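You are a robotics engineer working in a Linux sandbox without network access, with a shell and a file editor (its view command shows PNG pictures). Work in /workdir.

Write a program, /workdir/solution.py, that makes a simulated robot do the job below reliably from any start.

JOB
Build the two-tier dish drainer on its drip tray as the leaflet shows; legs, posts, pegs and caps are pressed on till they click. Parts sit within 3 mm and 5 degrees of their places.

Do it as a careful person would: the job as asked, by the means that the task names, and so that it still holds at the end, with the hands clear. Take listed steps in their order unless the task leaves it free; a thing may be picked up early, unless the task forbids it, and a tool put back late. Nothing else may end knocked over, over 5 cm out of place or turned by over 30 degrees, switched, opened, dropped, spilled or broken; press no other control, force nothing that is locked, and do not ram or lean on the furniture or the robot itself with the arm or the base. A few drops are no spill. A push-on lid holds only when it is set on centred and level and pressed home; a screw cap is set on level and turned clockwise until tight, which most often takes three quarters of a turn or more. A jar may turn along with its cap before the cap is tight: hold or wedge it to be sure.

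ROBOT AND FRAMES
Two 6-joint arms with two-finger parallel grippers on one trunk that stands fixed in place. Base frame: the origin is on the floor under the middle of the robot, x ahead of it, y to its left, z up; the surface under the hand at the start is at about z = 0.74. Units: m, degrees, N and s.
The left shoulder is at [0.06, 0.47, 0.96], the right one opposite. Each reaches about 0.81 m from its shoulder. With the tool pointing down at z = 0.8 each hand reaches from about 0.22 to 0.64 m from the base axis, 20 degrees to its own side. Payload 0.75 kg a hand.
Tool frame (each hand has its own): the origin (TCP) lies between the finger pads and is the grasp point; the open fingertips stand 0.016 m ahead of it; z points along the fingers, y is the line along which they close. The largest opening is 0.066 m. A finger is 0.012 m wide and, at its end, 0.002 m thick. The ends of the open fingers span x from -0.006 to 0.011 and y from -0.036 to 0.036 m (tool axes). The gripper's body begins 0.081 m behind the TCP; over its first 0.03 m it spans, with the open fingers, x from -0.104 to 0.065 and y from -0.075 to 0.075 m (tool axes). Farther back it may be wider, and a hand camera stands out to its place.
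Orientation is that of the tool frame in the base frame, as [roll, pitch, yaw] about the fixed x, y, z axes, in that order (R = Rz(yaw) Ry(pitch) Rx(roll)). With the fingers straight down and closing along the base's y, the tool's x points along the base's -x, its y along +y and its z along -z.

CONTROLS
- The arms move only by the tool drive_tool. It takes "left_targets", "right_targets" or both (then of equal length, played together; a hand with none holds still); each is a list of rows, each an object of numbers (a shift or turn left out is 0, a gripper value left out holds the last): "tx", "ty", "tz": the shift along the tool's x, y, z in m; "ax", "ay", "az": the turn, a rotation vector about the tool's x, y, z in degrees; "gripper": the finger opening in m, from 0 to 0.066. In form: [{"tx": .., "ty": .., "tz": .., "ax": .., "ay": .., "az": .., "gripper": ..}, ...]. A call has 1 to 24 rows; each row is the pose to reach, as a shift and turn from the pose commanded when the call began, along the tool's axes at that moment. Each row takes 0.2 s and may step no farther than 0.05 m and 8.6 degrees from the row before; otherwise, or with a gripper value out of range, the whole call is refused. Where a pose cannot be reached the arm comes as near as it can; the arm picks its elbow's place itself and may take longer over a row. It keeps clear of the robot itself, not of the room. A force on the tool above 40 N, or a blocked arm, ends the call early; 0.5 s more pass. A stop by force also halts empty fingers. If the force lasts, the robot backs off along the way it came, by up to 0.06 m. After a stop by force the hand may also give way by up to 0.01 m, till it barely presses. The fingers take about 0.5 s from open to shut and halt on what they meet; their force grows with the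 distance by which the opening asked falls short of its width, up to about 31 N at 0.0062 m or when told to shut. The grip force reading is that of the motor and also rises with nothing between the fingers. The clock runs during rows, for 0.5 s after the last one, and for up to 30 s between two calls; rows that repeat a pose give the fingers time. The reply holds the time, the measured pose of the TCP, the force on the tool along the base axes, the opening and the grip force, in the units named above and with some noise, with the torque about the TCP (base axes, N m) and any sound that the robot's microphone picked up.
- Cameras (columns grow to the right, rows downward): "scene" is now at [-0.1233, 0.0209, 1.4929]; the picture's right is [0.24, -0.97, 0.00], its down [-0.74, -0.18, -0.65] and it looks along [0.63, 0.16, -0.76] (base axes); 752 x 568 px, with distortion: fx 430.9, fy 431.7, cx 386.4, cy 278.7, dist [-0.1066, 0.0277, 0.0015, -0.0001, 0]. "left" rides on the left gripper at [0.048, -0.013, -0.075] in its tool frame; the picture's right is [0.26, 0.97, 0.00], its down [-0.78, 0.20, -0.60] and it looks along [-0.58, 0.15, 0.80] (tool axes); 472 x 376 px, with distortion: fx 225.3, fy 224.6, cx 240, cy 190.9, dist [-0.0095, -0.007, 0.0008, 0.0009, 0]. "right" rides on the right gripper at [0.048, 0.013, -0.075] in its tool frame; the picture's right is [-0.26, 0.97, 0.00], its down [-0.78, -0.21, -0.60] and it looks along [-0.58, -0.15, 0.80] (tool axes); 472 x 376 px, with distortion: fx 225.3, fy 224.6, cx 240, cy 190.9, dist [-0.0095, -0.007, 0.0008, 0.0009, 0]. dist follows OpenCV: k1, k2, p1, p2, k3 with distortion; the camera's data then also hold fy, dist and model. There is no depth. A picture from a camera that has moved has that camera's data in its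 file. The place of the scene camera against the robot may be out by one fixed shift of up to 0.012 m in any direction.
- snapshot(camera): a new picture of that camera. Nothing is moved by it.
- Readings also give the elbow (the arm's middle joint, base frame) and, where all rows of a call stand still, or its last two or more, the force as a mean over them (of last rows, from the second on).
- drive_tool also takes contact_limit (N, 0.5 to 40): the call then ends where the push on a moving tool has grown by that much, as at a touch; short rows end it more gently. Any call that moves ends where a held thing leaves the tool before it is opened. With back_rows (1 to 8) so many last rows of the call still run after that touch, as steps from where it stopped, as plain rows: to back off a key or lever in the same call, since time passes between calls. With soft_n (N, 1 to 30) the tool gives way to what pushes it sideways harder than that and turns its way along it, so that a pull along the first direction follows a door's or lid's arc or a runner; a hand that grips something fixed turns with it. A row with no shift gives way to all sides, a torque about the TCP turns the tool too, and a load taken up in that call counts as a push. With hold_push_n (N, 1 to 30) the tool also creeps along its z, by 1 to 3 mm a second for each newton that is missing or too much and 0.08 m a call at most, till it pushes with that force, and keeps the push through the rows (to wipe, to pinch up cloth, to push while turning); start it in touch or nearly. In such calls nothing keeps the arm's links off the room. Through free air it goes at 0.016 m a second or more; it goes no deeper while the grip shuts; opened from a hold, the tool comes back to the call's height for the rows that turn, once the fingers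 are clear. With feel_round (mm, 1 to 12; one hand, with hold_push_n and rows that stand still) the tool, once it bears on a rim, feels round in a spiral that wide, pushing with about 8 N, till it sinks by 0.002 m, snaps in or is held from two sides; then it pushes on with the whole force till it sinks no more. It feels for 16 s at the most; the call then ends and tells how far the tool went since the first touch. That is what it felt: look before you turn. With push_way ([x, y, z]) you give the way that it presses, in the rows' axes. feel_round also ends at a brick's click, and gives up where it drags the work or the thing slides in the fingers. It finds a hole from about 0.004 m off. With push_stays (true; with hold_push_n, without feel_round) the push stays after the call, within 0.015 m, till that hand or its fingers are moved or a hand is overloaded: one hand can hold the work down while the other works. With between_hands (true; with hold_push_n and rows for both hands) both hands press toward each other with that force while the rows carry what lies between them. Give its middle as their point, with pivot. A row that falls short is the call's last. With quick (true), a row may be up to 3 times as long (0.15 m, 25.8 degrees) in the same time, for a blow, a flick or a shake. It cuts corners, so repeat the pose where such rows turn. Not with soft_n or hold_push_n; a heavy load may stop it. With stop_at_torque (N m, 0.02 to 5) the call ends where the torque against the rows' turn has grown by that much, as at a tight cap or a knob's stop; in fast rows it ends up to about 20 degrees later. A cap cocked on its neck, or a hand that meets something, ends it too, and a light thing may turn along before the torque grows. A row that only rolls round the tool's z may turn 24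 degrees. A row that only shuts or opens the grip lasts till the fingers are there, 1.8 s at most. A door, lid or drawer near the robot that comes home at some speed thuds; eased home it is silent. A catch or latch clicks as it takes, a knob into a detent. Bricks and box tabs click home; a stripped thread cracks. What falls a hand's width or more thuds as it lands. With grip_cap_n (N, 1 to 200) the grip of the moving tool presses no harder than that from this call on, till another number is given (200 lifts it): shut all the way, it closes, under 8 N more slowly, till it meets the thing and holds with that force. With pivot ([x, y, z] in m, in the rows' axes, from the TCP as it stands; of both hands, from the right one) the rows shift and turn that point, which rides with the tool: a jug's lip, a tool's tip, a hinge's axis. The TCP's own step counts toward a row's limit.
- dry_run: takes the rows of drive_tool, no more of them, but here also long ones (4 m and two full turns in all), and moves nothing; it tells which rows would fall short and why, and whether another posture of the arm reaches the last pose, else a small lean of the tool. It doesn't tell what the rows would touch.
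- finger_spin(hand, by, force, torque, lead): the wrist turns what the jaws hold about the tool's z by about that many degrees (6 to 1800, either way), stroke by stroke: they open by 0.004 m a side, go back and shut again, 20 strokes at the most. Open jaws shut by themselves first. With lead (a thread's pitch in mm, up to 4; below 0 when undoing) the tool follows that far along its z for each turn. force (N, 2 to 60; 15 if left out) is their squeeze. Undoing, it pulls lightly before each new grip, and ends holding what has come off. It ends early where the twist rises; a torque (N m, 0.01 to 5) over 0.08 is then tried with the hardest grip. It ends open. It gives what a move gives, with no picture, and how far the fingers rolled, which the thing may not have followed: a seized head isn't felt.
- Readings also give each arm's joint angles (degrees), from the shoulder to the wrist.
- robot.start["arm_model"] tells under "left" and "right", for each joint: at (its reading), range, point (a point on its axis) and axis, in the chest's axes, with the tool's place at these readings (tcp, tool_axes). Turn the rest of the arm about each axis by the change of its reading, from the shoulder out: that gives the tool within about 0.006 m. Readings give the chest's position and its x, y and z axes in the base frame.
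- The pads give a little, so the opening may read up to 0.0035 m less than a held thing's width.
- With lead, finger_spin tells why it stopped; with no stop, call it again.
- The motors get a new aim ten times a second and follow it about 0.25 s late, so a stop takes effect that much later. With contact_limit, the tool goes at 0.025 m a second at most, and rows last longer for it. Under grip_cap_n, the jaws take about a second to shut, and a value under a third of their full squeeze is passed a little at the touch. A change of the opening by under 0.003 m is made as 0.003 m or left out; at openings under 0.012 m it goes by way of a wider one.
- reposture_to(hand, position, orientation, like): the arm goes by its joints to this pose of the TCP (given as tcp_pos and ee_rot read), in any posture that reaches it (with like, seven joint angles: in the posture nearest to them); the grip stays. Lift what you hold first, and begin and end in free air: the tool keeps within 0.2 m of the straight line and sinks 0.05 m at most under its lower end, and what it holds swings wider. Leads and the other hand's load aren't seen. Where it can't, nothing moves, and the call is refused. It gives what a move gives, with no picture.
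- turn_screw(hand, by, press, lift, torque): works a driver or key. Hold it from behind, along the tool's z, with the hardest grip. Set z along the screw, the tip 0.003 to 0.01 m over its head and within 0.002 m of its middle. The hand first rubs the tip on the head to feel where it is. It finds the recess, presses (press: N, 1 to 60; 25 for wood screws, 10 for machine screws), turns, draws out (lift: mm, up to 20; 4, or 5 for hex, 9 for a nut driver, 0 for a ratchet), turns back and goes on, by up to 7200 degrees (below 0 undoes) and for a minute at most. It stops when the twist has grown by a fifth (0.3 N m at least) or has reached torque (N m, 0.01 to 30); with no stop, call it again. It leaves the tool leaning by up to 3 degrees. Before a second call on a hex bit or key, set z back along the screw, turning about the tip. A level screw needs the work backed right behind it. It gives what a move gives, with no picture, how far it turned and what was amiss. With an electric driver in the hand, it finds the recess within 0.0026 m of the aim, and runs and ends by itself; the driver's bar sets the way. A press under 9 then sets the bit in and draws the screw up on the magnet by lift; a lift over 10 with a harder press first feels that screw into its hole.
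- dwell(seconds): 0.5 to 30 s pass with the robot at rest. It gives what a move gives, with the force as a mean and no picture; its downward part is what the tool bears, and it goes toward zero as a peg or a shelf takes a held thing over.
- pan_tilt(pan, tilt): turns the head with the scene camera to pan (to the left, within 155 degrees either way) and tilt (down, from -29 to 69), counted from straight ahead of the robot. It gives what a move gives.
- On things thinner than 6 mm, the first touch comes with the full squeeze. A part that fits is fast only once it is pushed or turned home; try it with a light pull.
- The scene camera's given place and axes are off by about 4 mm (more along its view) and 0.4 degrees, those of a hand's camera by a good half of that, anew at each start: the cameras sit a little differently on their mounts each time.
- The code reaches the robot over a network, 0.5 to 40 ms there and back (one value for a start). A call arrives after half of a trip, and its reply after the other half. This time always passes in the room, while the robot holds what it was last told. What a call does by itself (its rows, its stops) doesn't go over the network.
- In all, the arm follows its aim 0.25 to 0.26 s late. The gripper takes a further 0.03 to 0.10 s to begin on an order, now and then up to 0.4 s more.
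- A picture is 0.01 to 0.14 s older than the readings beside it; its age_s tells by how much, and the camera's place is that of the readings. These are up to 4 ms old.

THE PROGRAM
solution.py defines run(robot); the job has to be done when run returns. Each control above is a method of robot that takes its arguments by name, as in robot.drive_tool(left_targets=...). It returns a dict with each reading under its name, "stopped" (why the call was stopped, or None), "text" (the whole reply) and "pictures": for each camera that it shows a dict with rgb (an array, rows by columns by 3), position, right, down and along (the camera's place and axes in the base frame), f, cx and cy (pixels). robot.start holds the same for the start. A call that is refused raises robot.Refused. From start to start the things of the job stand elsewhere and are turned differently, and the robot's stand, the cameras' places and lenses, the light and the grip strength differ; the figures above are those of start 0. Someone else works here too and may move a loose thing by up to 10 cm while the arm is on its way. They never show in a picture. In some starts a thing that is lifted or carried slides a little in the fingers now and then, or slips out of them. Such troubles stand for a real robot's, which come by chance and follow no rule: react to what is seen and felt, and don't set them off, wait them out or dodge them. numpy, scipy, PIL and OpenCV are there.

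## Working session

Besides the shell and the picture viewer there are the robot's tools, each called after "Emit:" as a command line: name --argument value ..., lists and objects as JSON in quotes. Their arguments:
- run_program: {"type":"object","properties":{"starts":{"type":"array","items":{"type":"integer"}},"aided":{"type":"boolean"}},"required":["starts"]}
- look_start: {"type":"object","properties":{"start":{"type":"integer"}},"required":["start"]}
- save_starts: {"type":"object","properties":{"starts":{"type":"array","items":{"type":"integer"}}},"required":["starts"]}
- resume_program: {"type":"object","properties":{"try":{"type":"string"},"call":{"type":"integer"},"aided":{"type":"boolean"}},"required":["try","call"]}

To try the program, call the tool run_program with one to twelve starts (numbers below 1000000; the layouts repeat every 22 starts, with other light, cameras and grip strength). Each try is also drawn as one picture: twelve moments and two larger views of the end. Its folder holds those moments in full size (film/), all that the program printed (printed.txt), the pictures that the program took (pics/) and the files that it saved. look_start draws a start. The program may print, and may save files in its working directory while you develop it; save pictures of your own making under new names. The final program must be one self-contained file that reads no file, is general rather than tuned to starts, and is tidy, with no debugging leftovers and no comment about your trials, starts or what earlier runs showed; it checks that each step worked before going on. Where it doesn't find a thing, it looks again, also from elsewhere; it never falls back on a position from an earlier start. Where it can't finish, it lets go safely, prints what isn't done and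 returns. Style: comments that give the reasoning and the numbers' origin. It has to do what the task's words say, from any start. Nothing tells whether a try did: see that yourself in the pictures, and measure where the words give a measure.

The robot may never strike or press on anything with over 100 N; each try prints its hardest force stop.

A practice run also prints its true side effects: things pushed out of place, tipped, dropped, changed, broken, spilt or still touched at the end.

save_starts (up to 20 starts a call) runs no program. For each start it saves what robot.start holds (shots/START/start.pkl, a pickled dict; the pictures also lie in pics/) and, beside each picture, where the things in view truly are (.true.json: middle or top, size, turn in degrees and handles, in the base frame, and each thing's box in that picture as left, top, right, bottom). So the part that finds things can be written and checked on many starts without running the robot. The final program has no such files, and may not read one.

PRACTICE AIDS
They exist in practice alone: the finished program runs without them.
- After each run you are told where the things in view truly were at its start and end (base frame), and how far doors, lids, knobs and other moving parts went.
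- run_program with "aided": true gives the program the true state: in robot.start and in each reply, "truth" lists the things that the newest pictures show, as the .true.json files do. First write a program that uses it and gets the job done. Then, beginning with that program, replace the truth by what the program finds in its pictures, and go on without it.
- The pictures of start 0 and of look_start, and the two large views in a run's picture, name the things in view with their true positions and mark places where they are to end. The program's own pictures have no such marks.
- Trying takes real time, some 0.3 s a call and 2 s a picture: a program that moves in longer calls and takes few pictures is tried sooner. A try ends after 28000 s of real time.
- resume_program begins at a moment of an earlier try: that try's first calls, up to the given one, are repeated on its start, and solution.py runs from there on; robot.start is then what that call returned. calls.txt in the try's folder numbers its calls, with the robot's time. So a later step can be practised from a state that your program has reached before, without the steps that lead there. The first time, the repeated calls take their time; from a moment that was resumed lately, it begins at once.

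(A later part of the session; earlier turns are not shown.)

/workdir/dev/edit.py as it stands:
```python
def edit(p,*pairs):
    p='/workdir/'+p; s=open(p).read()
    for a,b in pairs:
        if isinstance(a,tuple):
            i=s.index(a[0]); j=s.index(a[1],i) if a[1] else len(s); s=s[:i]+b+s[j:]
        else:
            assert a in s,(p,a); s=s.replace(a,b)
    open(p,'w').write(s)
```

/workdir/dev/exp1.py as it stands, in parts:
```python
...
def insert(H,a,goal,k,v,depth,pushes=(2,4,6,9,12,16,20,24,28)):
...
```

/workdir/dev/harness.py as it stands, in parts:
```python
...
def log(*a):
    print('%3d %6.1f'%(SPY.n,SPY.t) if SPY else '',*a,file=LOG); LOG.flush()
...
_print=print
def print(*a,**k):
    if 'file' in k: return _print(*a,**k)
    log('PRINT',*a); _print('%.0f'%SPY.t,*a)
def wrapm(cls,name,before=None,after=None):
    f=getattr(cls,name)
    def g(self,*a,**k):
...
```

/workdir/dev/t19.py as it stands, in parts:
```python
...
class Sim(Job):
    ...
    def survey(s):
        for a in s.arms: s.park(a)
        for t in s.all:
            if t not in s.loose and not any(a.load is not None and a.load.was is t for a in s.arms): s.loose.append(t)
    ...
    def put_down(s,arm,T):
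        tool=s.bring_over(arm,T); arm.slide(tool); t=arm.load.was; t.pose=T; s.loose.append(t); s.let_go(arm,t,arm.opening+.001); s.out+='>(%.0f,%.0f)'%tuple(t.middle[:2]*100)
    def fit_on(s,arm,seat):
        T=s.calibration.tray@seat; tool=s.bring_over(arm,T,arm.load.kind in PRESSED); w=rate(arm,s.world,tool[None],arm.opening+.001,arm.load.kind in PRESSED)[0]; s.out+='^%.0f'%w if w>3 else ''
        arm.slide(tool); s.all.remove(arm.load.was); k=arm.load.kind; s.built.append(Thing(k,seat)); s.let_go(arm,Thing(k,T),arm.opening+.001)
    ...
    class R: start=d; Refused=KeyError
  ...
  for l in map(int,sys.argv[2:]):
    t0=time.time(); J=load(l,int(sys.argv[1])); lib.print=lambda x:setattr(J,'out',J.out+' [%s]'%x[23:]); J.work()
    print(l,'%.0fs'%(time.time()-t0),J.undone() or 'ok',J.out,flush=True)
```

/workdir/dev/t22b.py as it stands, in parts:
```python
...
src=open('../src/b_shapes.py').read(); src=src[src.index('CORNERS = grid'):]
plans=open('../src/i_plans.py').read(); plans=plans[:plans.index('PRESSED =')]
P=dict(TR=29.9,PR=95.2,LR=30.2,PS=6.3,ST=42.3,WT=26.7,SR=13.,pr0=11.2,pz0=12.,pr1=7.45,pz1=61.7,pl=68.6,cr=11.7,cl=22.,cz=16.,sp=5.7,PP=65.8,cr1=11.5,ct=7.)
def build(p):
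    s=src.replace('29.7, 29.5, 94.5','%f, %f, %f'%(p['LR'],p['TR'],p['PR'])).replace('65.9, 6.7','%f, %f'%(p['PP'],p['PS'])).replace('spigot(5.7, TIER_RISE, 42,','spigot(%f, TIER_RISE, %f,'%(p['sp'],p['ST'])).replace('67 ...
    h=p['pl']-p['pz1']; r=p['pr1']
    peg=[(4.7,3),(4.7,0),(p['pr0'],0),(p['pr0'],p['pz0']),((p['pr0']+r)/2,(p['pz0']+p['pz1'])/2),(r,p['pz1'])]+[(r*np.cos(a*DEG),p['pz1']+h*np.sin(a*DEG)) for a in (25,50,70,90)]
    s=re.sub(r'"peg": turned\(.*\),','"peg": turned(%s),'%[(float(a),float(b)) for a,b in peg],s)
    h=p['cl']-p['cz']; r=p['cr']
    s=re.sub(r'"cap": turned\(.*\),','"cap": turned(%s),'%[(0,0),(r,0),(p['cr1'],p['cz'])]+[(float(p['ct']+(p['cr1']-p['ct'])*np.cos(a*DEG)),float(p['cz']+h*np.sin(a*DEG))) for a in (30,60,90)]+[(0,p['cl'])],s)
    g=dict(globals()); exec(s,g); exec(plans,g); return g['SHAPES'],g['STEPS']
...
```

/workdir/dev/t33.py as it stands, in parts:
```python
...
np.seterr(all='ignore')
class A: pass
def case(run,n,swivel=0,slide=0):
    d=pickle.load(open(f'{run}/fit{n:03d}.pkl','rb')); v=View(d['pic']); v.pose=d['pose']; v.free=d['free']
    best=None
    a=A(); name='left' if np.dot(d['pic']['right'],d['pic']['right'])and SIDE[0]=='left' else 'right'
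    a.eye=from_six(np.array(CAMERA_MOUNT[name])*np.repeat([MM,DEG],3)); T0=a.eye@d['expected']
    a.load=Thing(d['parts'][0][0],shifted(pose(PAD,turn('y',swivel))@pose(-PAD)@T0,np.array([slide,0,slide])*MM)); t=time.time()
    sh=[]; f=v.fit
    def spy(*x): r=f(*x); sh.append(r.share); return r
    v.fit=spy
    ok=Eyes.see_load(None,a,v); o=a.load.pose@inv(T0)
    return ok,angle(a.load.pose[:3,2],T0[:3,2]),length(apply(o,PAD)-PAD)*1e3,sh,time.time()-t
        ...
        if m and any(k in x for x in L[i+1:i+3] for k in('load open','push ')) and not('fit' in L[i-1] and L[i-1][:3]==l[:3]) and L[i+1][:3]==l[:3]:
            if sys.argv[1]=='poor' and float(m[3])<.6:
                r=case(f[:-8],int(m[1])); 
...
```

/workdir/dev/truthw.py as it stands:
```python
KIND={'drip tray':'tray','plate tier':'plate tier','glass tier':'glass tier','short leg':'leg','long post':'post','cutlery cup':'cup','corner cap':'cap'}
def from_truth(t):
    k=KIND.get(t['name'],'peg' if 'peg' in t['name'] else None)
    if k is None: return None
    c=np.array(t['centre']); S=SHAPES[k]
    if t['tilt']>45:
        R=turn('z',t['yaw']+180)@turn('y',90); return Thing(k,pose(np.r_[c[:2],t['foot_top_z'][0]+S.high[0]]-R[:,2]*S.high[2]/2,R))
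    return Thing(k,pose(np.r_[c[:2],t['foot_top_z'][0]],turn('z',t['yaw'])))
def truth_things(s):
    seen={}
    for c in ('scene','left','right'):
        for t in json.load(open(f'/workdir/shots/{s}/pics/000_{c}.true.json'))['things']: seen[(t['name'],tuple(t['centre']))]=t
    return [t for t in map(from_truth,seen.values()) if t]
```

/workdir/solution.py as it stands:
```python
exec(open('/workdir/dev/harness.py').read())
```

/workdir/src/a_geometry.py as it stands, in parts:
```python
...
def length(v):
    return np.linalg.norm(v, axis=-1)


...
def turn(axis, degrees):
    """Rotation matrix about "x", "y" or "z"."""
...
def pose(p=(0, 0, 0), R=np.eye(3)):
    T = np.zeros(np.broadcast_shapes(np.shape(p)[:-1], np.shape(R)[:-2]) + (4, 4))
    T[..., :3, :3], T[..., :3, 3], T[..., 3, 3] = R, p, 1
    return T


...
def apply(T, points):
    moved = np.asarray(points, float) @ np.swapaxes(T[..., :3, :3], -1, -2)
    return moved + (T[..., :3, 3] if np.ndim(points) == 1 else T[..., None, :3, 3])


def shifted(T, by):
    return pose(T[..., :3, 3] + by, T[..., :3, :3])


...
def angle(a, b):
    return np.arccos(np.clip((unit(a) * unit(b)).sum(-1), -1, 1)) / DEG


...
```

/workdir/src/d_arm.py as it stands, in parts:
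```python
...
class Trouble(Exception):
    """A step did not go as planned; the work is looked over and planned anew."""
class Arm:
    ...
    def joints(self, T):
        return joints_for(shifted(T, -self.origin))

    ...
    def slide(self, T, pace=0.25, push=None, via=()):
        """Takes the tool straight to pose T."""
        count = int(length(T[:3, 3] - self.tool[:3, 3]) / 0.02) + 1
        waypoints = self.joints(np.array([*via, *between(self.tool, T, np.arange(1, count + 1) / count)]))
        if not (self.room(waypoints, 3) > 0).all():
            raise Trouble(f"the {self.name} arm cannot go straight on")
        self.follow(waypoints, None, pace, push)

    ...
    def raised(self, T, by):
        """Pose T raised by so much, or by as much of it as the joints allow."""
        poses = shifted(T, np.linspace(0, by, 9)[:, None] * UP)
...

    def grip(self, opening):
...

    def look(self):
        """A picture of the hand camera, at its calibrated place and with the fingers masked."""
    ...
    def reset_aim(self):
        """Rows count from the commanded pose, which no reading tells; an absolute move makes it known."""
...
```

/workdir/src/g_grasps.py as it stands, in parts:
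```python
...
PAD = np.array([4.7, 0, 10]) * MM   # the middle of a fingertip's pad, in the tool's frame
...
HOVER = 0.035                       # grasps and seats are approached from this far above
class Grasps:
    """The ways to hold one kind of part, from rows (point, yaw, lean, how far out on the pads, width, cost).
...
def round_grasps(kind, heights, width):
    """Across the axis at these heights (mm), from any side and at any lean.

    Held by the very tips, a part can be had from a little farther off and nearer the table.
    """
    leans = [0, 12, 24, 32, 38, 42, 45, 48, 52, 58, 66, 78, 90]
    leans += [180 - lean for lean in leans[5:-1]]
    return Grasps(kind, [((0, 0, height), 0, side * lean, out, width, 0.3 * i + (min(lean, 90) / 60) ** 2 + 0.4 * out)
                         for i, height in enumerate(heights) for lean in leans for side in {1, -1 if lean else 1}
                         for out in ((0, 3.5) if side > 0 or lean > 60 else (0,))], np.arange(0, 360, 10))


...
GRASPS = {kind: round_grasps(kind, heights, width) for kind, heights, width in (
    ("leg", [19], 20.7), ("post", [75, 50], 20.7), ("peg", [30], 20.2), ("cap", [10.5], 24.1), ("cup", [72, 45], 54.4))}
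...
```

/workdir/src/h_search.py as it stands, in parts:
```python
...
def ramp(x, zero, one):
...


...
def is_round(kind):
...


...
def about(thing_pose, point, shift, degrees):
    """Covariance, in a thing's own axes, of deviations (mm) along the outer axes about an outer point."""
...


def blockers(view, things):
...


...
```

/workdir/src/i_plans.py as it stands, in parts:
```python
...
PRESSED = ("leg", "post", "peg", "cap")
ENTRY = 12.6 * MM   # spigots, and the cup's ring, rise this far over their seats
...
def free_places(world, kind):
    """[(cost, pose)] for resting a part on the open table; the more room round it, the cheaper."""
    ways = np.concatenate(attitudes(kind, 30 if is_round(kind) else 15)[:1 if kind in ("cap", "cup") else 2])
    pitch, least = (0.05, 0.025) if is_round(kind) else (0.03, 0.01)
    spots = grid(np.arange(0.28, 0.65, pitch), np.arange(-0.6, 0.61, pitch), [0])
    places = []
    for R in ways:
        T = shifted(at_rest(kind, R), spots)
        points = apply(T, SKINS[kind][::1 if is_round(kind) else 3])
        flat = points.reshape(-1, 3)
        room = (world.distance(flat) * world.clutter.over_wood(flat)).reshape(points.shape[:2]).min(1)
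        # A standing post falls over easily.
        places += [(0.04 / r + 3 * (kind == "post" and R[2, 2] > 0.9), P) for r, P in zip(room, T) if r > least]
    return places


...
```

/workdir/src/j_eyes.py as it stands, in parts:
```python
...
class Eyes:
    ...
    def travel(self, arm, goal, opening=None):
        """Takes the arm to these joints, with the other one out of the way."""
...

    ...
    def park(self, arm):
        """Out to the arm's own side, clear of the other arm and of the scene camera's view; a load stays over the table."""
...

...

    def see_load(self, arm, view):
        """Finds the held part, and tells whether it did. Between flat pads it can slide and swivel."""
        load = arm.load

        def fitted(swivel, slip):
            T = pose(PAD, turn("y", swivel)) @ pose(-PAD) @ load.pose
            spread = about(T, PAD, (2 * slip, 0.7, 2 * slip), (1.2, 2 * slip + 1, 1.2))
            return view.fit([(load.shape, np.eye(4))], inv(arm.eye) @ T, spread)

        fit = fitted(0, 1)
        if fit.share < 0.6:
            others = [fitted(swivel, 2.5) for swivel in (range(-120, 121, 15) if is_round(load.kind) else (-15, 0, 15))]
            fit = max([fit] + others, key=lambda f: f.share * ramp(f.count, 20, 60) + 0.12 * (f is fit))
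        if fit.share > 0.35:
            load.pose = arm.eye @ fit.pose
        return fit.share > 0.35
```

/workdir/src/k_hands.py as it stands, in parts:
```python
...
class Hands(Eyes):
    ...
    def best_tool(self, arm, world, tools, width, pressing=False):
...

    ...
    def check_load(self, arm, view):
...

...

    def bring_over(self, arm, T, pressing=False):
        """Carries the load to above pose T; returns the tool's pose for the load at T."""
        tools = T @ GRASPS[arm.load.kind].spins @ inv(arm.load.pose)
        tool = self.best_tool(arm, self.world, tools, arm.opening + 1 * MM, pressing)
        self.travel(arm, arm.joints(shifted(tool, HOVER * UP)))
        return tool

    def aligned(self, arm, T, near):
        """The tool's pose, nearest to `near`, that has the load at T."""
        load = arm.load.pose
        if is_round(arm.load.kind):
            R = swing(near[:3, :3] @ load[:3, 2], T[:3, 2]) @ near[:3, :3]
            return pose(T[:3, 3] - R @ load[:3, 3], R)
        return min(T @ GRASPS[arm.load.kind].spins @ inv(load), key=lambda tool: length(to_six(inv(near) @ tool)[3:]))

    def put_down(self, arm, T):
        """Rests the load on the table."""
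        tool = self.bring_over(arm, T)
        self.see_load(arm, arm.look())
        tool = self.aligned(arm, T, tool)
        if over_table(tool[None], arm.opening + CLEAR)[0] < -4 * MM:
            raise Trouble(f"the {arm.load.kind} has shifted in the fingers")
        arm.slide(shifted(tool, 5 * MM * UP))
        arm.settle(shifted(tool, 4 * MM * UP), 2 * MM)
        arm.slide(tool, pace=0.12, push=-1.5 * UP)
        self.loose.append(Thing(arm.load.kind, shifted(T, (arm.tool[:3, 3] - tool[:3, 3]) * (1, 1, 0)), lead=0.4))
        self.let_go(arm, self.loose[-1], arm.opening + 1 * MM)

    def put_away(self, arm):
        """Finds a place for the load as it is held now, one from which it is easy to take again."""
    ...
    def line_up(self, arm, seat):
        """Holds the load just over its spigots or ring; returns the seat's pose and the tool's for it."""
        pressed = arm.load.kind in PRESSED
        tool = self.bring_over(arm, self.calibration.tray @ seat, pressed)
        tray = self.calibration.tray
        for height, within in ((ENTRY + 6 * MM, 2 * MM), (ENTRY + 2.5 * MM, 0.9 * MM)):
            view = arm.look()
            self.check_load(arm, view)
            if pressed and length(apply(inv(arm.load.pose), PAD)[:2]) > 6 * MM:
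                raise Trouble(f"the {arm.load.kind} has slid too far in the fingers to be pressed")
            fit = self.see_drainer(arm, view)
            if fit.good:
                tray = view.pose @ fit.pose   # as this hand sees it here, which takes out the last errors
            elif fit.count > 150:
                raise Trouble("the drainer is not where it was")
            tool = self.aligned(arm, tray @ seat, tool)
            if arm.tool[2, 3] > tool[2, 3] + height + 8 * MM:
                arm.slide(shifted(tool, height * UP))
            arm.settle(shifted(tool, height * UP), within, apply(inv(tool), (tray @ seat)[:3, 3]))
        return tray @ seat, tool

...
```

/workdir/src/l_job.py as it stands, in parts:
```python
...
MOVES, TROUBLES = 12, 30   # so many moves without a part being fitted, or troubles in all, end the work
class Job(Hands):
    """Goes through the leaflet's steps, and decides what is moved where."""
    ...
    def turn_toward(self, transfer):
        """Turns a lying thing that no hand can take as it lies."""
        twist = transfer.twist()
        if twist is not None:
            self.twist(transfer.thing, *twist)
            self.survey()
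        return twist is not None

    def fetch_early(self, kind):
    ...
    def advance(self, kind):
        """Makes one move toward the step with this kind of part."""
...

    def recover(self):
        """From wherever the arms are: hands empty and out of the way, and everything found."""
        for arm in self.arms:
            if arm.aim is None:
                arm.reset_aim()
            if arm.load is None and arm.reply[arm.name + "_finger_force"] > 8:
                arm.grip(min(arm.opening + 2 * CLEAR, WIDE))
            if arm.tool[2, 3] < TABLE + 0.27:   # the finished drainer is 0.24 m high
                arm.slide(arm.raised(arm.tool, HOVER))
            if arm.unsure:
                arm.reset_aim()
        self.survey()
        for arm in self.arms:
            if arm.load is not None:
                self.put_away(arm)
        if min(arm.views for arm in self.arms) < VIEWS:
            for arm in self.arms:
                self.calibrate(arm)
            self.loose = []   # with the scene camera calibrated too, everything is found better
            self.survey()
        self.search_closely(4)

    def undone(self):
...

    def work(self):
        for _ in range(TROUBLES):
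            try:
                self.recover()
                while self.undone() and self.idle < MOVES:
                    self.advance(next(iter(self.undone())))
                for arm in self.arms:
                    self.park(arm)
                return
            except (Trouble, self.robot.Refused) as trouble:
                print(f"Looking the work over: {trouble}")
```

View /tmp/a.png

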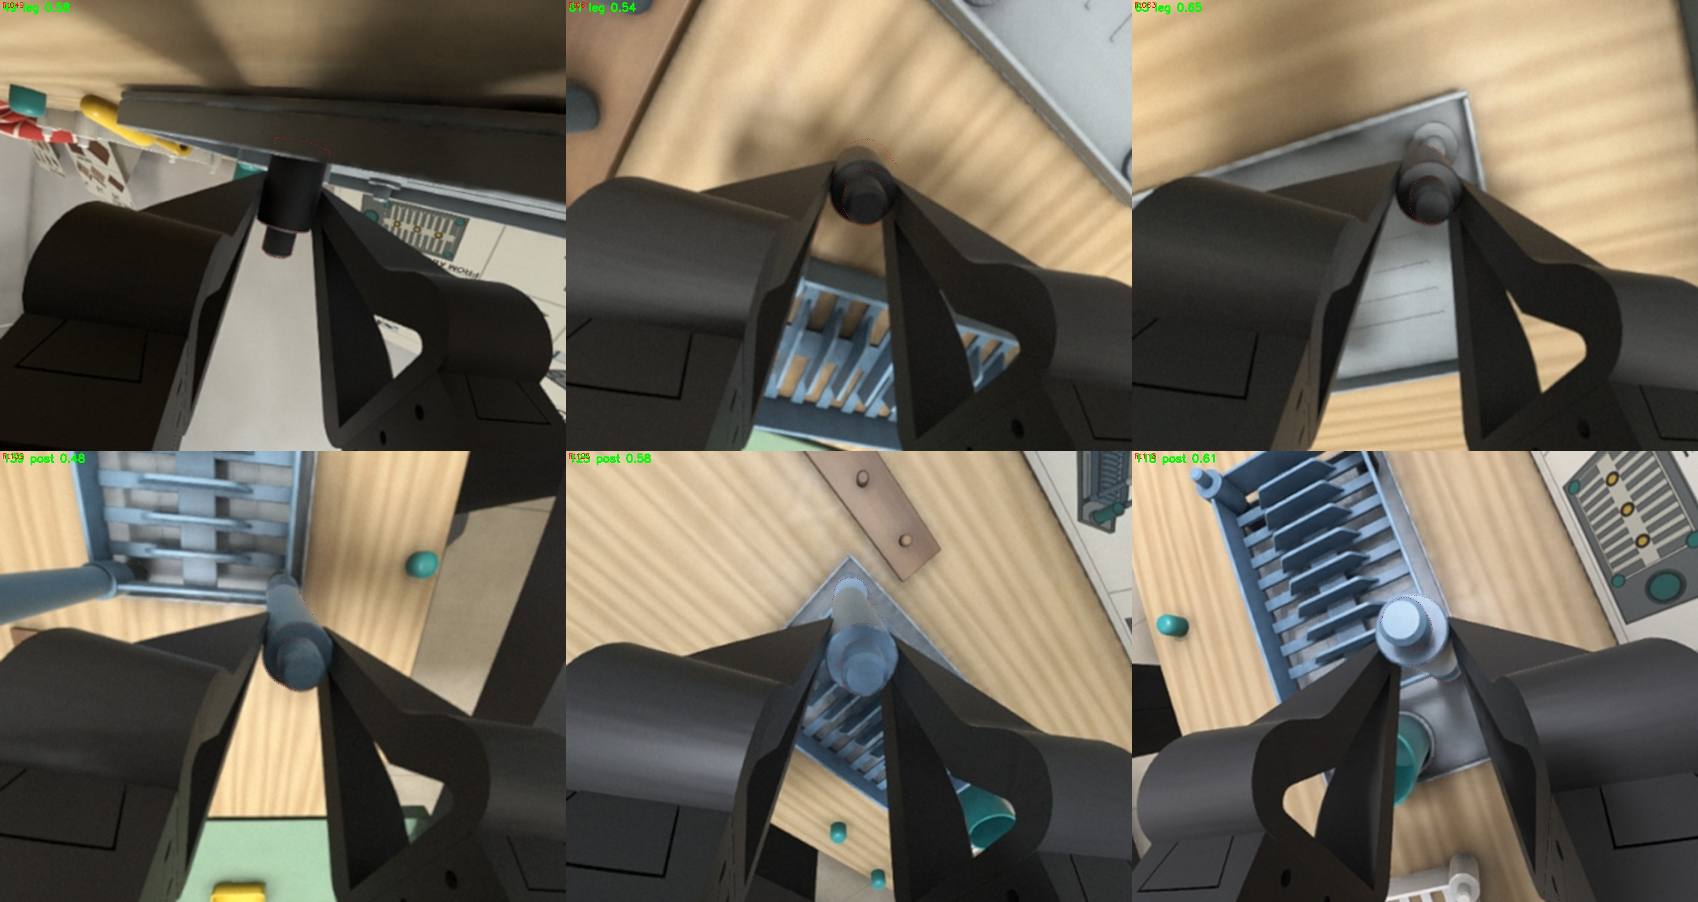

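```bash
cd /workdir/dev; python - <<'E'
import os; os.chdir('/workdir'); import sys; sys.path.insert(0,'dev')
from edit import edit
edit('src/j_eyes.py',
 (('    def see_load(self, arm, view):',None),'''    def see_load(self, arm, view):
        """Finds the held part, and tells whether it did. Between flat pads it can slide and swivel."""
        load, in_the_way = arm.load, blockers(view, self.drainer)

        def fitted(swivel, slide):
            T = pose(PAD, turn("y", swivel)) @ pose(-PAD) @ load.pose
            spread = about(T, PAD, (slide, 0.7, slide), (1.2, slide + 1, 1.2))
            return view.fit([(load.shape, np.eye(4))], inv(arm.eye) @ T, spread, in_the_way)

        def merit(other):   # seen from its end, a part fits nearly as well 10 mm farther off
            slid = length(apply(arm.eye @ other.pose @ inv(load.pose), PAD) - PAD)
            return other.share * ramp(other.count, 20, 60) - 0.01 * slid / MM + 0.08 * (other is fit)

        fit = fitted(0, 2)
        if fit.share < 0.65:
            swivels = range(-120, 121, 15) if is_round(load.kind) else (-15, 0, 15)
            fit = max([fit] + [fitted(swivel, 5) for swivel in swivels], key=merit)
        if fit.share > 0.35:
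            load.pose = arm.eye @ fit.pose
        return fit.share > 0.35
'''))
edit('src/k_hands.py',
 (('    def bring_over(self','    def aligned('),'''    def bring_over(self, arm, T, pressing=False):
        """Carries the load to above pose T; returns the tool's pose for the load at T, and a picture."""
        for _ in range(3):
            held = arm.load.pose
            tools = T @ GRASPS[arm.load.kind].spins @ inv(held)
            tool = self.best_tool(arm, self.world, tools, arm.opening + 1 * MM, pressing)
            self.travel(arm, arm.joints(shifted(tool, HOVER * UP)))
            view = arm.look()
            self.see_load(arm, view)
            if angle(held[:3, 2], arm.load.pose[:3, 2]) < 7:
                return tool, view
        raise Trouble(f"the {arm.load.kind} keeps turning in the fingers")

'''),
 ('''        tool = self.bring_over(arm, T)
        self.see_load(arm, arm.look())
        tool = self.aligned(arm, T, tool)
''','''        tool = self.aligned(arm, T, self.bring_over(arm, T)[0])
'''),
 ('''        tool = self.bring_over(arm, self.calibration.tray @ seat, pressed)
        tray = self.calibration.tray
        for height, within in ((ENTRY + 6 * MM, 2 * MM), (ENTRY + 2.5 * MM, 0.9 * MM)):
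            view = arm.look()
            self.check_load(arm, view)
''','''        tool, first = self.bring_over(arm, self.calibration.tray @ seat, pressed)
        tray = self.calibration.tray
        for view, height, within in ((first, ENTRY + 6 * MM, 2 * MM), (None, ENTRY + 2.5 * MM, 0.9 * MM)):
            view = view or arm.look()
            self.check_load(arm, view)
'''))
edit('src/i_plans.py',('''        # A standing post falls over easily.
        places += [(0.04 / r + 3 * (kind == "post" and R[2, 2] > 0.9), P) for r, P in zip(room, T) if r > least]
''','''        # A standing post falls over easily, and what falls near the table's edge may roll off.
        risks = 3 * (kind == "post" and R[2, 2] > 0.9) + is_round(kind) * 0.06 / (spots[:, 0] - EDGE)
        places += [(0.04 / r + risk, P) for r, risk, P in zip(room, risks, T) if r > least]
'''))
edit('src/g_grasps.py',('''    return Grasps(kind, [((0, 0, height), 0, side * lean, out, width, 0.3 * i + (min(lean, 90) / 60) ** 2 + 0.4 * out)
                         for i, height in enumerate(heights) for lean in leans for side in {1, -1 if lean else 1}
                         for out in ((0, 3.5) if side > 0 or lean > 60 else (0,))], np.arange(0, 360, 10))
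''','''
    def cost(height, lean, out):
        end_on = np.interp(abs(lean + 27), (8, 28), (1, 0))   # at this lean the camera sees the part from its end
        return 0.3 * heights.index(height) + (min(abs(lean), 90) / 60) ** 2 + 0.4 * out + end_on * height / 100

    return Grasps(kind, [((0, 0, height), 0, lean, out, width, cost(height, lean, out))
                         for height in heights for lean in leans + [-lean for lean in leans[1:]]
                         for out in ((0,) if -60 < lean < 0 else (0, 3.5))], np.arange(0, 360, 10))
'''))
edit('dev/t19.py',('tool=s.bring_over(arm,T);','tool=s.bring_over(arm,T)[0];'),('tool=s.bring_over(arm,T,arm.load.kind in PRESSED);','tool=s.bring_over(arm,T,arm.load.kind in PRESSED)[0];'))
edit('dev/t33.py',('Eyes.see_load(None,a,v)','Eyes.see_load(E,a,v)'),('class A: pass','class A: pass\nclass E: drainer=[]'),('float(m[3])<.6:','float(m[3])<.65:'))
E
(python t33.py poor > /tmp/p.txt & python t19.py 1 7 11 5 | cut -c1-500; wait; echo; cat /tmp/p.txt)
```

```text
7 63s ok  peg:r114>(53,-40) TWIST peg peg:r52>(63,-35) leg:r-52 leg:r45 leg:r-42 leg:r122>(48,-35) leg:r-52 pla:l-36[0, 67] cup:r12 pos:r58!5 pos:l42 pos:l58 pos:l24 gla:r-12[0, 0] peg:r12 peg:r128>(43,-40) peg:r-42 peg:r-42 cap:r12 cap:l32 cap:r0 cap:r24
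11 75s ok  leg:r-52 leg:r-78>(58,-55) leg:r-38 leg:l-48 pos:l45>(53,45) TWIST leg leg:l-45>(63,40) leg:l32 pla:l-36[0, 67] cup:r24 pos:l-58>(38,10) pos:r45 pos:l32 pos:l-58 pos:l12 gla:r-12[0, 0] peg:r78 peg:r-66 peg:r90>(58,-40) peg:r-42 cap:r12 cap:l32 cap:r12 cap:r32
5 30s {'peg': 1, 'cap': 4}  leg:l122>(53,40) leg:l-38 leg:r52 leg:r45 leg:r-52 pla:l-24[0, 0] cup:r12 pos:l32 pos:l-58 pos:l24 pos:l32 gla:r24[0, 0] peg:r-66 peg:r-58 [no peg can be brought to its seat] [no peg can be brought to its seat] [no peg can be brought to its seat]

020_start74/ 80 post 0.56 True turn 2 shift 4 first 0.52 best 0.56 1.9s
022_start68/ 62 leg 0.52 True turn 3 shift 8 first 0.52 best 0.63 1.4s
022_start68/ 138 post 0.46 True turn 3 shift 2 first 0.46 best 0.49 1.6s
022_start74/ 188 glass tier 0.00 True turn 2 shift 4 first 0.00 best 0.67 0.5s
022_start74/ 194 glass tier 0.00 False turn 0 shift 0 first 0.00 best 0.04 0.6s
022_start74/ 196 glass tier 0.00 False turn 0 shift 0 first 0.00 best 0.05 0.6s
022_start74/ 198 glass tier 0.00 False turn 0 shift 0 first 0.00 best 0.04 0.5s
024_start101 31 leg 0.60 True turn 2 shift 4 first 0.60 best 0.65 1.4s
024_start101 117 post 0.59 True turn 3 shift 2 first 0.59 best 0.59 1.4s
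024_start101 125 post 0.63 True turn 3 shift 2 first 0.69 best 0.69 0.1s
024_start88/ 124 post 0.58 True turn 3 shift 1 first 0.58 best 0.60 2.3s
024_start93/ 55 leg 0.63 True turn 6 shift 3 first 0.62 best 0.71 1.5s
024_start95/ 134 post 0.17 True turn 54 shift 5 first 0.17 best 0.73 1.8s
024_start95/ 139 post 0.51 True turn 56 shift 19 first 0.51 best 0.84 2.0s
```

```bash
cd /workdir/dev; python - <<'E'
import os; os.chdir('/workdir'); import sys; sys.path.insert(0,'dev')
from edit import edit
edit('src/l_job.py',
 (('    def recover(self):','        self.survey()\n        for arm in self.arms:\n            if arm.load'),'''    def draw_back(self, arm):
        """Lets go of what the fingers have closed on but not lifted, and rises clear of the work."""
        if arm.aim is None:
            arm.reset_aim()
        if arm.load is None and arm.reply[arm.name + "_finger_force"] > 8:
            arm.grip(min(arm.opening + 2 * CLEAR, WIDE))
        if arm.tool[2, 3] < TABLE + 0.27:   # the finished drainer is 0.24 m high
            arm.slide(arm.raised(arm.tool, HOVER))
        if arm.unsure:
            arm.reset_aim()

    def recover(self):
        """From wherever the arms are: hands empty and out of the way, and everything found."""
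        for arm in self.arms:
            self.draw_back(arm)
'''),
 (('    def work(self):',None),'''    def build(self):
        self.recover()
        while self.undone() and self.idle < MOVES:
            self.advance(next(iter(self.undone())))

    def leave(self, arm):
        """Takes a hand out of the way, empty."""
        self.draw_back(arm)
        if arm.load is not None:
            self.put_away(arm)
        self.park(arm)

    def work(self):
        persist(self.build, TROUBLES)
        for arm in sorted(self.arms, key=lambda arm: arm.load is not None):
            persist(lambda: self.leave(arm), 3)


def persist(action, tries):
    """Begins an action anew after each trouble. A fit or plan that fails in its numbers is one too."""
    for _ in range(tries):
        try:
            return action()
        except Exception as trouble:
            print(f"Looking the work over: {trouble}")


def run(robot):
    job = Job(robot)
    job.work()
    if job.undone():
        print("Not done: " + ", ".join(f"{count} x {kind}" for kind, count in job.undone().items()))
    else:
        print("The drainer is built: every part was seen on its seat, and all that are pressed on clicked.")
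'''))
edit('dev/harness.py',("def print(*a,**k):\n    if 'file' in k: return _print(*a,**k)\n","def print(*a,**k):\n    if 'file' in k: return _print(*a,**k)\n    e=sys.exc_info()[1]\n    if e is not None and not isinstance(e,Trouble): log(traceback.format_exc()); a=('EXC',)+a\n"))
edit('dev/t19.py',("lib.print=lambda x:setattr(J,'out',J.out+' [%s]'%x[23:])","lib.print=lambda x:setattr(J,'out',J.out+' [%s]'%(x[23:] if isinstance(sys.exc_info()[1],Trouble) else __import__('traceback').format_exc()))"))
E
cat > build.py <<'E'
import glob
parts=[open(f).read().strip('\n') for f in sorted(glob.glob('/workdir/src/*.py'))]
open('/workdir/solution.py','w').write('\n\n\n'.join(parts)+'\n')
E
echo '{"drop":{"leg":0.25,"post":0.2,"peg":0.25,"cap":0.2,"cup":0.4}}' > conf.json; python t19.py 1 3 | cut -c1-300; cat ../solution.py
```

```text
3 46s ok  peg:r122>(53,-35) cap:r42>(63,-20) leg:l-90>(33,5) leg:r-42 leg:l58 leg:l66 leg:l-52 pla:l-12[22, 0] cup:r24 pos:l58 pos:l24 pos:l32 pos:l12 gla:r24[0, 0] peg:r-42 peg:r-58 peg:r-42 cap:r24 cap:l32 cap:r12 cap:r38 [Traceback (most recent call last):
  File "/workdir/src/l_job.py", line 174, in persist
    return action()
  File "/workdir/src/l_job.py", line 167, in <lambda>
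    persist(lambda: self.leave(arm), 3)
                    ~~~~~~~~~~^^^^^
  File "/workdir/src/l_job.py", line 159, in leave
    self.draw_back(arm)
    ~~~~~~~~~~~~~~^^^^^
  File "/workdir/src/l_job.py", line 126, in draw_back
    arm.reset_aim()
    ~~~~~~~~~~~~~^^
  File "/workdir/src/d_arm.py", line 285, in reset_aim
    self.take_in(self.robot.reposture_to(
                 ^^^^^^^^^^^^^^^^^^^^^^^
AttributeError: type object 'R' has no attribute 'reposture_to'
] [Traceback (most recent call last):
  File "/workdir/src/l_job.py", line 174, in persist
    return action()
  File "/workdir/src/l_job.py", line 167, in <lambda>
    persist(lambda: self.leave(arm), 3)
                    ~~~~~~~~~~^^^^^
  File "/workdir/src/l_job.py", line 159, in leave
    self.draw_back(arm)
    ~~~~~~~~~~~~~~^^^^^
  File "/workdir/src/l_job.py", line 126, in draw_back
    arm.reset_aim()
    ~~~~~~~~~~~~~^^
  File "/workdir/src/d_arm.py", line 285, in reset_aim
    self.take_in(self.robot.reposture_to(
                 ^^^^^^^^^^^^^^^^^^^^^^^
AttributeError: type object 'R' has no attribute 'reposture_to'
] [Traceback (most recent call last):
  File "/workdir/src/l_job.py", line 174, in persist
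    return action()
  File "/workdir/src/l_job.py", line 167, in <lambda>
    persist(lambda: self.leave(arm), 3)
                    ~~~~~~~~~~^^^^^
  File "/workdir/src/l_job.py", line 159, in leave
    self.draw_back(arm)
    ~~~~~~~~~~~~~~^^^^^
  File "/workdir/src/l_job.py", line 126, in draw_back
    arm.reset_aim()
    ~~~~~~~~~~~~~^^
  File "/workdir/src/d_arm.py", line 285, in reset_aim
    self.take_in(self.robot.reposture_to(
                 ^^^^^^^^^^^^^^^^^^^^^^^
AttributeError: type object 'R' has no attribute 'reposture_to'
] [Traceback (most recent call last):
  File "/workdir/src/l_job.py", line 174, in persist
    return action()
  File "/workdir/src/l_job.py", line 167, in <lambda>
    persist(lambda: self.leave(arm), 3)
                    ~~~~~~~~~~^^^^^
  File "/workdir/src/l_job.py", line 159, in leave
    self.draw_back(arm)
    ~~~~~~~~~~~~~~^^^^^
  File "/workdir/src/l_job.py", line 126, in draw_back
    arm.reset_aim()
    ~~~~~~~~~~~~~^^
  File "/workdir/src/d_arm.py", line 285, in reset_aim
    self.take_in(self.robot.reposture_to(
                 ^^^^^^^^^^^^^^^^^^^^^^^
AttributeError: type object 'R' has no attribute 'reposture_to'
] [Traceback (most recent call last):
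  File "/workdir/src/l_job.py", line 174, in persist
    return action()
  File "/workdir/src/l_job.py", line 167, in <lambda>
    persist(lambda: self.leave(arm), 3)
                    ~~~~~~~~~~^^^^^
  File "/workdir/src/l_job.py", line 159, in leave
    self.draw_back(arm)
    ~~~~~~~~~~~~~~^^^^^
  File "/workdir/src/l_job.py", line 126, in draw_back
    arm.reset_aim()
    ~~~~~~~~~~~~~^^
  File "/workdir/src/d_arm.py", line 285, in reset_aim
    self.take_in(self.robot.reposture_to(
                 ^^^^^^^^^^^^^^^^^^^^^^^
AttributeError: type object 'R' has no attribute 'reposture_to'
] [Traceback (most recent call last):
  File "/workdir/src/l_job.py", line 174, in persist
    return action()
  File "/workdir/src/l_job.py", line 167, in <lambda>
    persist(lambda: self.leave(arm), 3)
                    ~~~~~~~~~~^^^^^
  File "/workdir/src/l_job.py", line 159, in leave
    self.draw_back(arm)
    ~~~~~~~~~~~~~~^^^^^
  File "/workdir/src/l_job.py", line 126, in draw_back
    arm.reset_aim()
    ~~~~~~~~~~~~~^^
  File "/workdir/src/d_arm.py", line 285, in reset_aim
    self.take_in(self.robot.reposture_to(
                 ^^^^^^^^^^^^^^^^^^^^^^^
AttributeError: type object 'R' has no attribute 'reposture_to'
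]
exec(open('/workdir/dev/harness.py').read())
```

Emit:
run_program --starts '[100,104,105,106]' --aided true

```text
start 100: the program ran to its end; ended at 1137 s after 640 calls; force stops 0; side effects: none; picture: runs/025_start100/film.png
truly, at the start (base frame, m): drip tray middle [0.54, -0.13, 0.751], turned -90.0 degrees; cutlery cup middle [0.648, -0.356, 0.783], turned -133.0 degrees; plate tier middle [0.502, 0.193, 0.761], turned -90.0 degrees; glass tier middle [0.501, -0.583, 0.761], turned -46.0 degrees; short leg middle [0.338, 0.037, 0.75], turned 163.0 degrees; long post middle [0.671, 0.289, 0.801], turned -97.0 degrees; corner cap middle [0.346, -0.283, 0.751], turned 113.0 degrees; short leg middle [0.409, -0.082, 0.75], turned -124.0 degrees; long post middle [0.664, 0.231, 0.801], turned -97.0 degrees; corner cap middle [0.397, 0.015, 0.751], turned 114.0 degrees; short leg middle [0.382, 0.159, 0.75], turned -148.0 degrees; long post middle [0.657, 0.174, 0.801], turned -97.0 degrees; corner cap middle [0.316, -0.139, 0.751], turned -125.0 degrees; short leg middle [0.379, -0.192, 0.75], turned -102.0 degrees; long post middle [0.65, 0.116, 0.801], turned -97.0 degrees; corner cap middle [0.346, -0.405, 0.751], turned -12.0 degrees
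truly, at the end (base frame, m): drip tray middle [0.535, -0.13, 0.751], turned -90.0 degrees; cutlery cup middle [0.536, -0.254, 0.789], turned -90.0 degrees; plate tier middle [0.535, -0.095, 0.801], turned -90.0 degrees; glass tier middle [0.501, -0.583, 0.761], turned -46.0 degrees; short leg middle [0.469, 0.015, 0.771], turned -176.0 degrees; long post middle [0.469, 0.014, 0.864], turned -39.0 degrees; corner cap middle [0.346, -0.283, 0.751], turned 113.0 degrees; short leg middle [0.6, -0.205, 0.771], turned -128.0 degrees; long post middle [0.6, -0.205, 0.864], turned 59.0 degrees; corner cap middle [0.394, 0.016, 0.751], turned 113.0 degrees; long post middle [0.47, -0.206, 0.864], turned 45.0 degrees; corner cap middle [0.316, -0.139, 0.751], turned -125.0 degrees; short leg middle [0.47, -0.205, 0.771], turned -179.0 degrees; long post middle [0.706, 0.015, 0.751], turned -132.0 degrees; corner cap middle [0.346, -0.405, 0.751], turned -12.0 degrees; drying peg middle [0.45, -0.366, 0.75], turned -123.0 degrees
618 Looking the work over: the cup slipped out of the right hand
713 Looking the work over: the post slipped out of the left hand
745 Looking the work over: the post slipped out of the left hand
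914 Looking the work over: the post slipped out of the left hand
947 Looking the work over: the post slipped out of the left hand
974 Looking the work over: the post slipped out of the left hand
1008 Looking the work over: the post slipped out of the left hand
1118 Looking the work over: no post can be brought to its seat
1130 Looking the work over: no post can be brought to its seat
1130 Looking the work over: no post can be brought to its seat
1130 built 9 of 18, cpu 142

start 104: the program ran to its end; ended at 681 s after 390 calls; force stops 0; side effects: none; picture: runs/025_start104/film.png
truly, at the start (base frame, m): drip tray middle [0.537, -0.12, 0.751], turned -91.0 degrees; cutlery cup middle [0.77, -0.508, 0.783], turned -134.0 degrees; plate tier middle [0.506, 0.243, 0.761], turned -94.0 degrees; glass tier middle [0.441, -0.47, 0.761], turned 132.0 degrees; short leg middle [0.341, 0.211, 0.75], turned -97.0 degrees; long post middle [0.726, 0.325, 0.801], turned -94.0 degrees; corner cap middle [0.376, 0.156, 0.751], turned 43.0 degrees; short leg middle [0.327, -0.123, 0.75], turned 107.0 degrees; long post middle [0.722, 0.267, 0.801], turned -94.0 degrees; corner cap middle [0.661, -0.085, 0.751], turned -35.0 degrees; short leg middle [0.37, 0.047, 0.75], turned -6.0 degrees; long post middle [0.717, 0.209, 0.801], turned -94.0 degrees; corner cap middle [0.309, 0.083, 0.751], turned -177.0 degrees; short leg middle [0.406, -0.117, 0.75], turned -35.0 degrees; long post middle [0.713, 0.151, 0.801], turned -94.0 degrees; corner cap middle [0.338, -0.244, 0.751], turned 73.0 degrees
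truly, at the end (base frame, m): drip tray middle [0.532, -0.12, 0.751], turned -91.0 degrees; cutlery cup middle [0.75, -0.324, 0.766], turned 180.0 degrees; plate tier middle [0.532, -0.085, 0.801], turned -91.0 degrees; glass tier middle [0.441, -0.47, 0.761], turned 132.0 degrees; short leg middle [0.468, 0.026, 0.771], turned 118.0 degrees; long post middle [0.726, 0.325, 0.801], turned -94.0 degrees; corner cap middle [0.376, 0.156, 0.751], turned 43.0 degrees; short leg middle [0.466, -0.194, 0.771], turned 152.0 degrees; long post middle [0.722, 0.267, 0.801], turned -94.0 degrees; corner cap middle [0.531, -0.346, 0.751], turned -108.0 degrees; short leg middle [0.598, 0.025, 0.771], turned 161.0 degrees; long post middle [0.717, 0.209, 0.801], turned -94.0 degrees; corner cap middle [0.309, 0.083, 0.751], turned -177.0 degrees; short leg middle [0.596, -0.195, 0.771], turned 167.0 degrees; long post middle [0.713, 0.151, 0.801], turned -94.0 degrees; corner cap middle [0.338, -0.244, 0.751], turned 73.0 degrees
271 Looking the work over: the drainer is not where it was
632 Looking the work over: the cup slipped out of the right hand
662 Looking the work over: the cup slipped out of the right hand
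668 Looking the work over: no cup can be brought to its seat
668 Looking the work over: no cup can be brought to its seat
668 Looking the work over: no cup can be brought to its seat
668 built 5 of 18, cpu 79

start 105: the program ran to its end; ended at 1543 s after 894 calls; force stops 1, the hardest at 42 N; side effects: dr cap3 is still touched; picture: runs/025_start105/film.png
truly, at the start (base frame, m): drip tray middle [0.493, 0.08, 0.751], turned -90.0 degrees; cutlery cup middle [0.633, -0.072, 0.783], turned 1.0 degrees; plate tier middle [0.369, 0.378, 0.761], turned 179.0 degrees; glass tier middle [0.433, -0.342, 0.761], turned 93.0 degrees; short leg middle [0.357, 0.152, 0.75], turned 126.0 degrees; long post middle [0.593, 0.479, 0.801], turned -72.0 degrees; corner cap middle [0.581, -0.15, 0.751], turned -66.0 degrees; short leg middle [0.361, -0.135, 0.75], turned 13.0 degrees; long post middle [0.611, 0.424, 0.801], turned -72.0 degrees; corner cap middle [0.291, -0.208, 0.751], turned 17.0 degrees; short leg middle [0.375, 0.057, 0.75], turned 88.0 degrees; long post middle [0.629, 0.369, 0.801], turned -72.0 degrees; corner cap middle [0.649, 0.133, 0.751], turned -154.0 degrees; short leg middle [0.34, 0.214, 0.75], turned -31.0 degrees; long post middle [0.647, 0.314, 0.801], turned -72.0 degrees; corner cap middle [0.314, -0.002, 0.751], turned -78.0 degrees
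truly, at the end (base frame, m): drip tray middle [0.475, 0.067, 0.751], turned -80.0 degrees; cutlery cup middle [0.498, -0.055, 0.789], turned 50.0 degrees; plate tier middle [0.47, 0.102, 0.801], turned 100.0 degrees; glass tier middle [0.469, 0.102, 0.926], turned 100.0 degrees; short leg middle [0.514, 0.222, 0.771], turned 112.0 degrees; long post middle [0.515, 0.222, 0.864], turned -101.0 degrees; corner cap middle [0.553, 0.005, 0.946], turned -71.0 degrees; short leg middle [0.424, -0.018, 0.771], turned -158.0 degrees; long post middle [0.387, 0.199, 0.864], turned -135.0 degrees; corner cap middle [0.425, -0.018, 0.946], turned -50.0 degrees; short leg middle [0.552, 0.005, 0.771], turned -161.0 degrees; long post middle [0.425, -0.017, 0.864], turned -76.0 degrees; corner cap middle [0.514, 0.222, 0.946], turned 99.0 degrees; short leg middle [0.386, 0.199, 0.771], turned 77.0 degrees; long post middle [0.553, 0.005, 0.864], turned -128.0 degrees; corner cap middle [0.397, 0.502, 1.055], turned 176.0 degrees
280 Looking the work over: the leg slipped out of the left hand
979 Looking the work over: the peg slipped out of the left hand
1106 Looking the work over: the peg slipped out of the right hand
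1187 Looking the work over: the cap slipped out of the right hand
1360 Looking the work over: the cap slipped out of the left hand
1452 Looking the work over: the left arm stopped: stopped in row 5 (left hand): the force on the tool passed its limit at 42 N (the readings are from after the stop); the commanded pose is now the measured one
1462 Looking the work over: the left hand has no room
1462 Looking the work over: the left hand has no room
1462 Looking the work over: the left hand has no room
1462 Looking the work over: the left hand has no room
1462 Looking the work over: the left hand has no room
1462 Looking the work over: the left hand has no room
1462 Looking the work over: the left hand has no room
1462 Looking the work over: the left hand has no room
1462 Looking the work over: the left hand has no room
1462 Looking the work over: the left hand has no room
1462 Looking the work over: the left hand has no room
1462 Looking the work over: the left hand has no room
1462 Looking the work over: the left hand has no room
1462 Looking the work over: the left hand has no room
1462 Looking the work over: the left hand has no room
1462 Looking the work over: the left hand has no room
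1462 Looking the work over: the left hand has no room
1462 Looking the work over: the left hand has no room
1462 Looking the work over: the left hand has no room
1462 Looking the work over: the left hand has no room
1462 Looking the work over: the left hand has no room
1462 Looking the work over: the left hand has no room
1462 Looking the work over: the left hand has no room
1462 Looking the work over: the left hand has no room
1462 Looking the work over: the left hand has no room
1462 Looking the work over: the left hand has no room
1462 Looking the work over: the left hand has no room
1462 built 17 of 18, cpu 249

start 106: the program ran to its end; ended at 845 s after 374 calls; force stops 0; side effects: none; picture: runs/025_start106/film.png
truly, at the start (base frame, m): drip tray middle [0.5, -0.114, 0.751], turned -91.0 degrees; cutlery cup middle [0.656, -0.587, 0.783], turned 95.0 degrees; plate tier middle [0.425, 0.2, 0.761], turned -90.0 degrees; glass tier middle [0.394, -0.512, 0.761], turned 19.0 degrees; short leg middle [0.361, -0.119, 0.75], turned -104.0 degrees; long post middle [0.655, 0.179, 0.801], turned -87.0 degrees; corner cap middle [0.289, -0.361, 0.751], turned -80.0 degrees; short leg middle [0.363, 0.009, 0.75], turned -52.0 degrees; long post middle [0.658, 0.121, 0.801], turned -87.0 degrees; corner cap middle [0.284, -0.147, 0.751], turned 0.0 degrees; short leg middle [0.285, 0.019, 0.75], turned -155.0 degrees; long post middle [0.662, 0.063, 0.801], turned -87.0 degrees; corner cap middle [0.354, -0.286, 0.751], turned 9.0 degrees; short leg middle [0.284, -0.214, 0.75], turned 155.0 degrees; long post middle [0.665, 0.005, 0.801], turned -87.0 degrees; corner cap middle [0.317, -0.056, 0.751], turned -64.0 degrees
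truly, at the end (base frame, m): drip tray middle [0.351, -0.146, 0.764], turned 60.0 degrees; cutlery cup middle [0.656, -0.587, 0.783], turned 95.0 degrees; plate tier middle [0.404, 0.23, 0.761], turned -93.0 degrees; glass tier middle [0.394, -0.512, 0.761], turned 19.0 degrees; short leg middle [0.529, -0.6, 0.75], turned 120.0 degrees; long post middle [0.655, 0.179, 0.801], turned -86.0 degrees; corner cap middle [0.289, -0.361, 0.751], turned -80.0 degrees; short leg middle [0.224, -0.239, 0.797], turned -110.0 degrees; long post middle [0.658, 0.121, 0.801], turned -86.0 degrees; short leg middle [0.337, -0.303, 0.793], turned -26.0 degrees; long post middle [0.662, 0.063, 0.801], turned -87.0 degrees; short leg middle [0.333, -0.048, 0.781], turned 31.0 degrees; long post middle [0.633, 0.295, 0.751], turned 119.0 degrees; corner cap middle [0.583, -0.302, 0.751], turned -146.0 degrees; drying peg middle [0.528, -0.352, 0.774], turned -80.0 degrees; drying peg middle [0.418, -0.351, 0.75], turned -6.0 degrees
399 Looking the work over: the leg slipped out of the right hand
521 Looking the work over: the right hand has no room
627 Looking the work over: the right hand does not get down to the leg
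675 Looking the work over: the leg slipped out of the right hand
724 Looking the work over: the right hand has no room
784 Looking the work over: the drainer is not where it was
800 Looking the work over: the leg slipped out of the right hand
844 built 3 of 18, cpu 132
```

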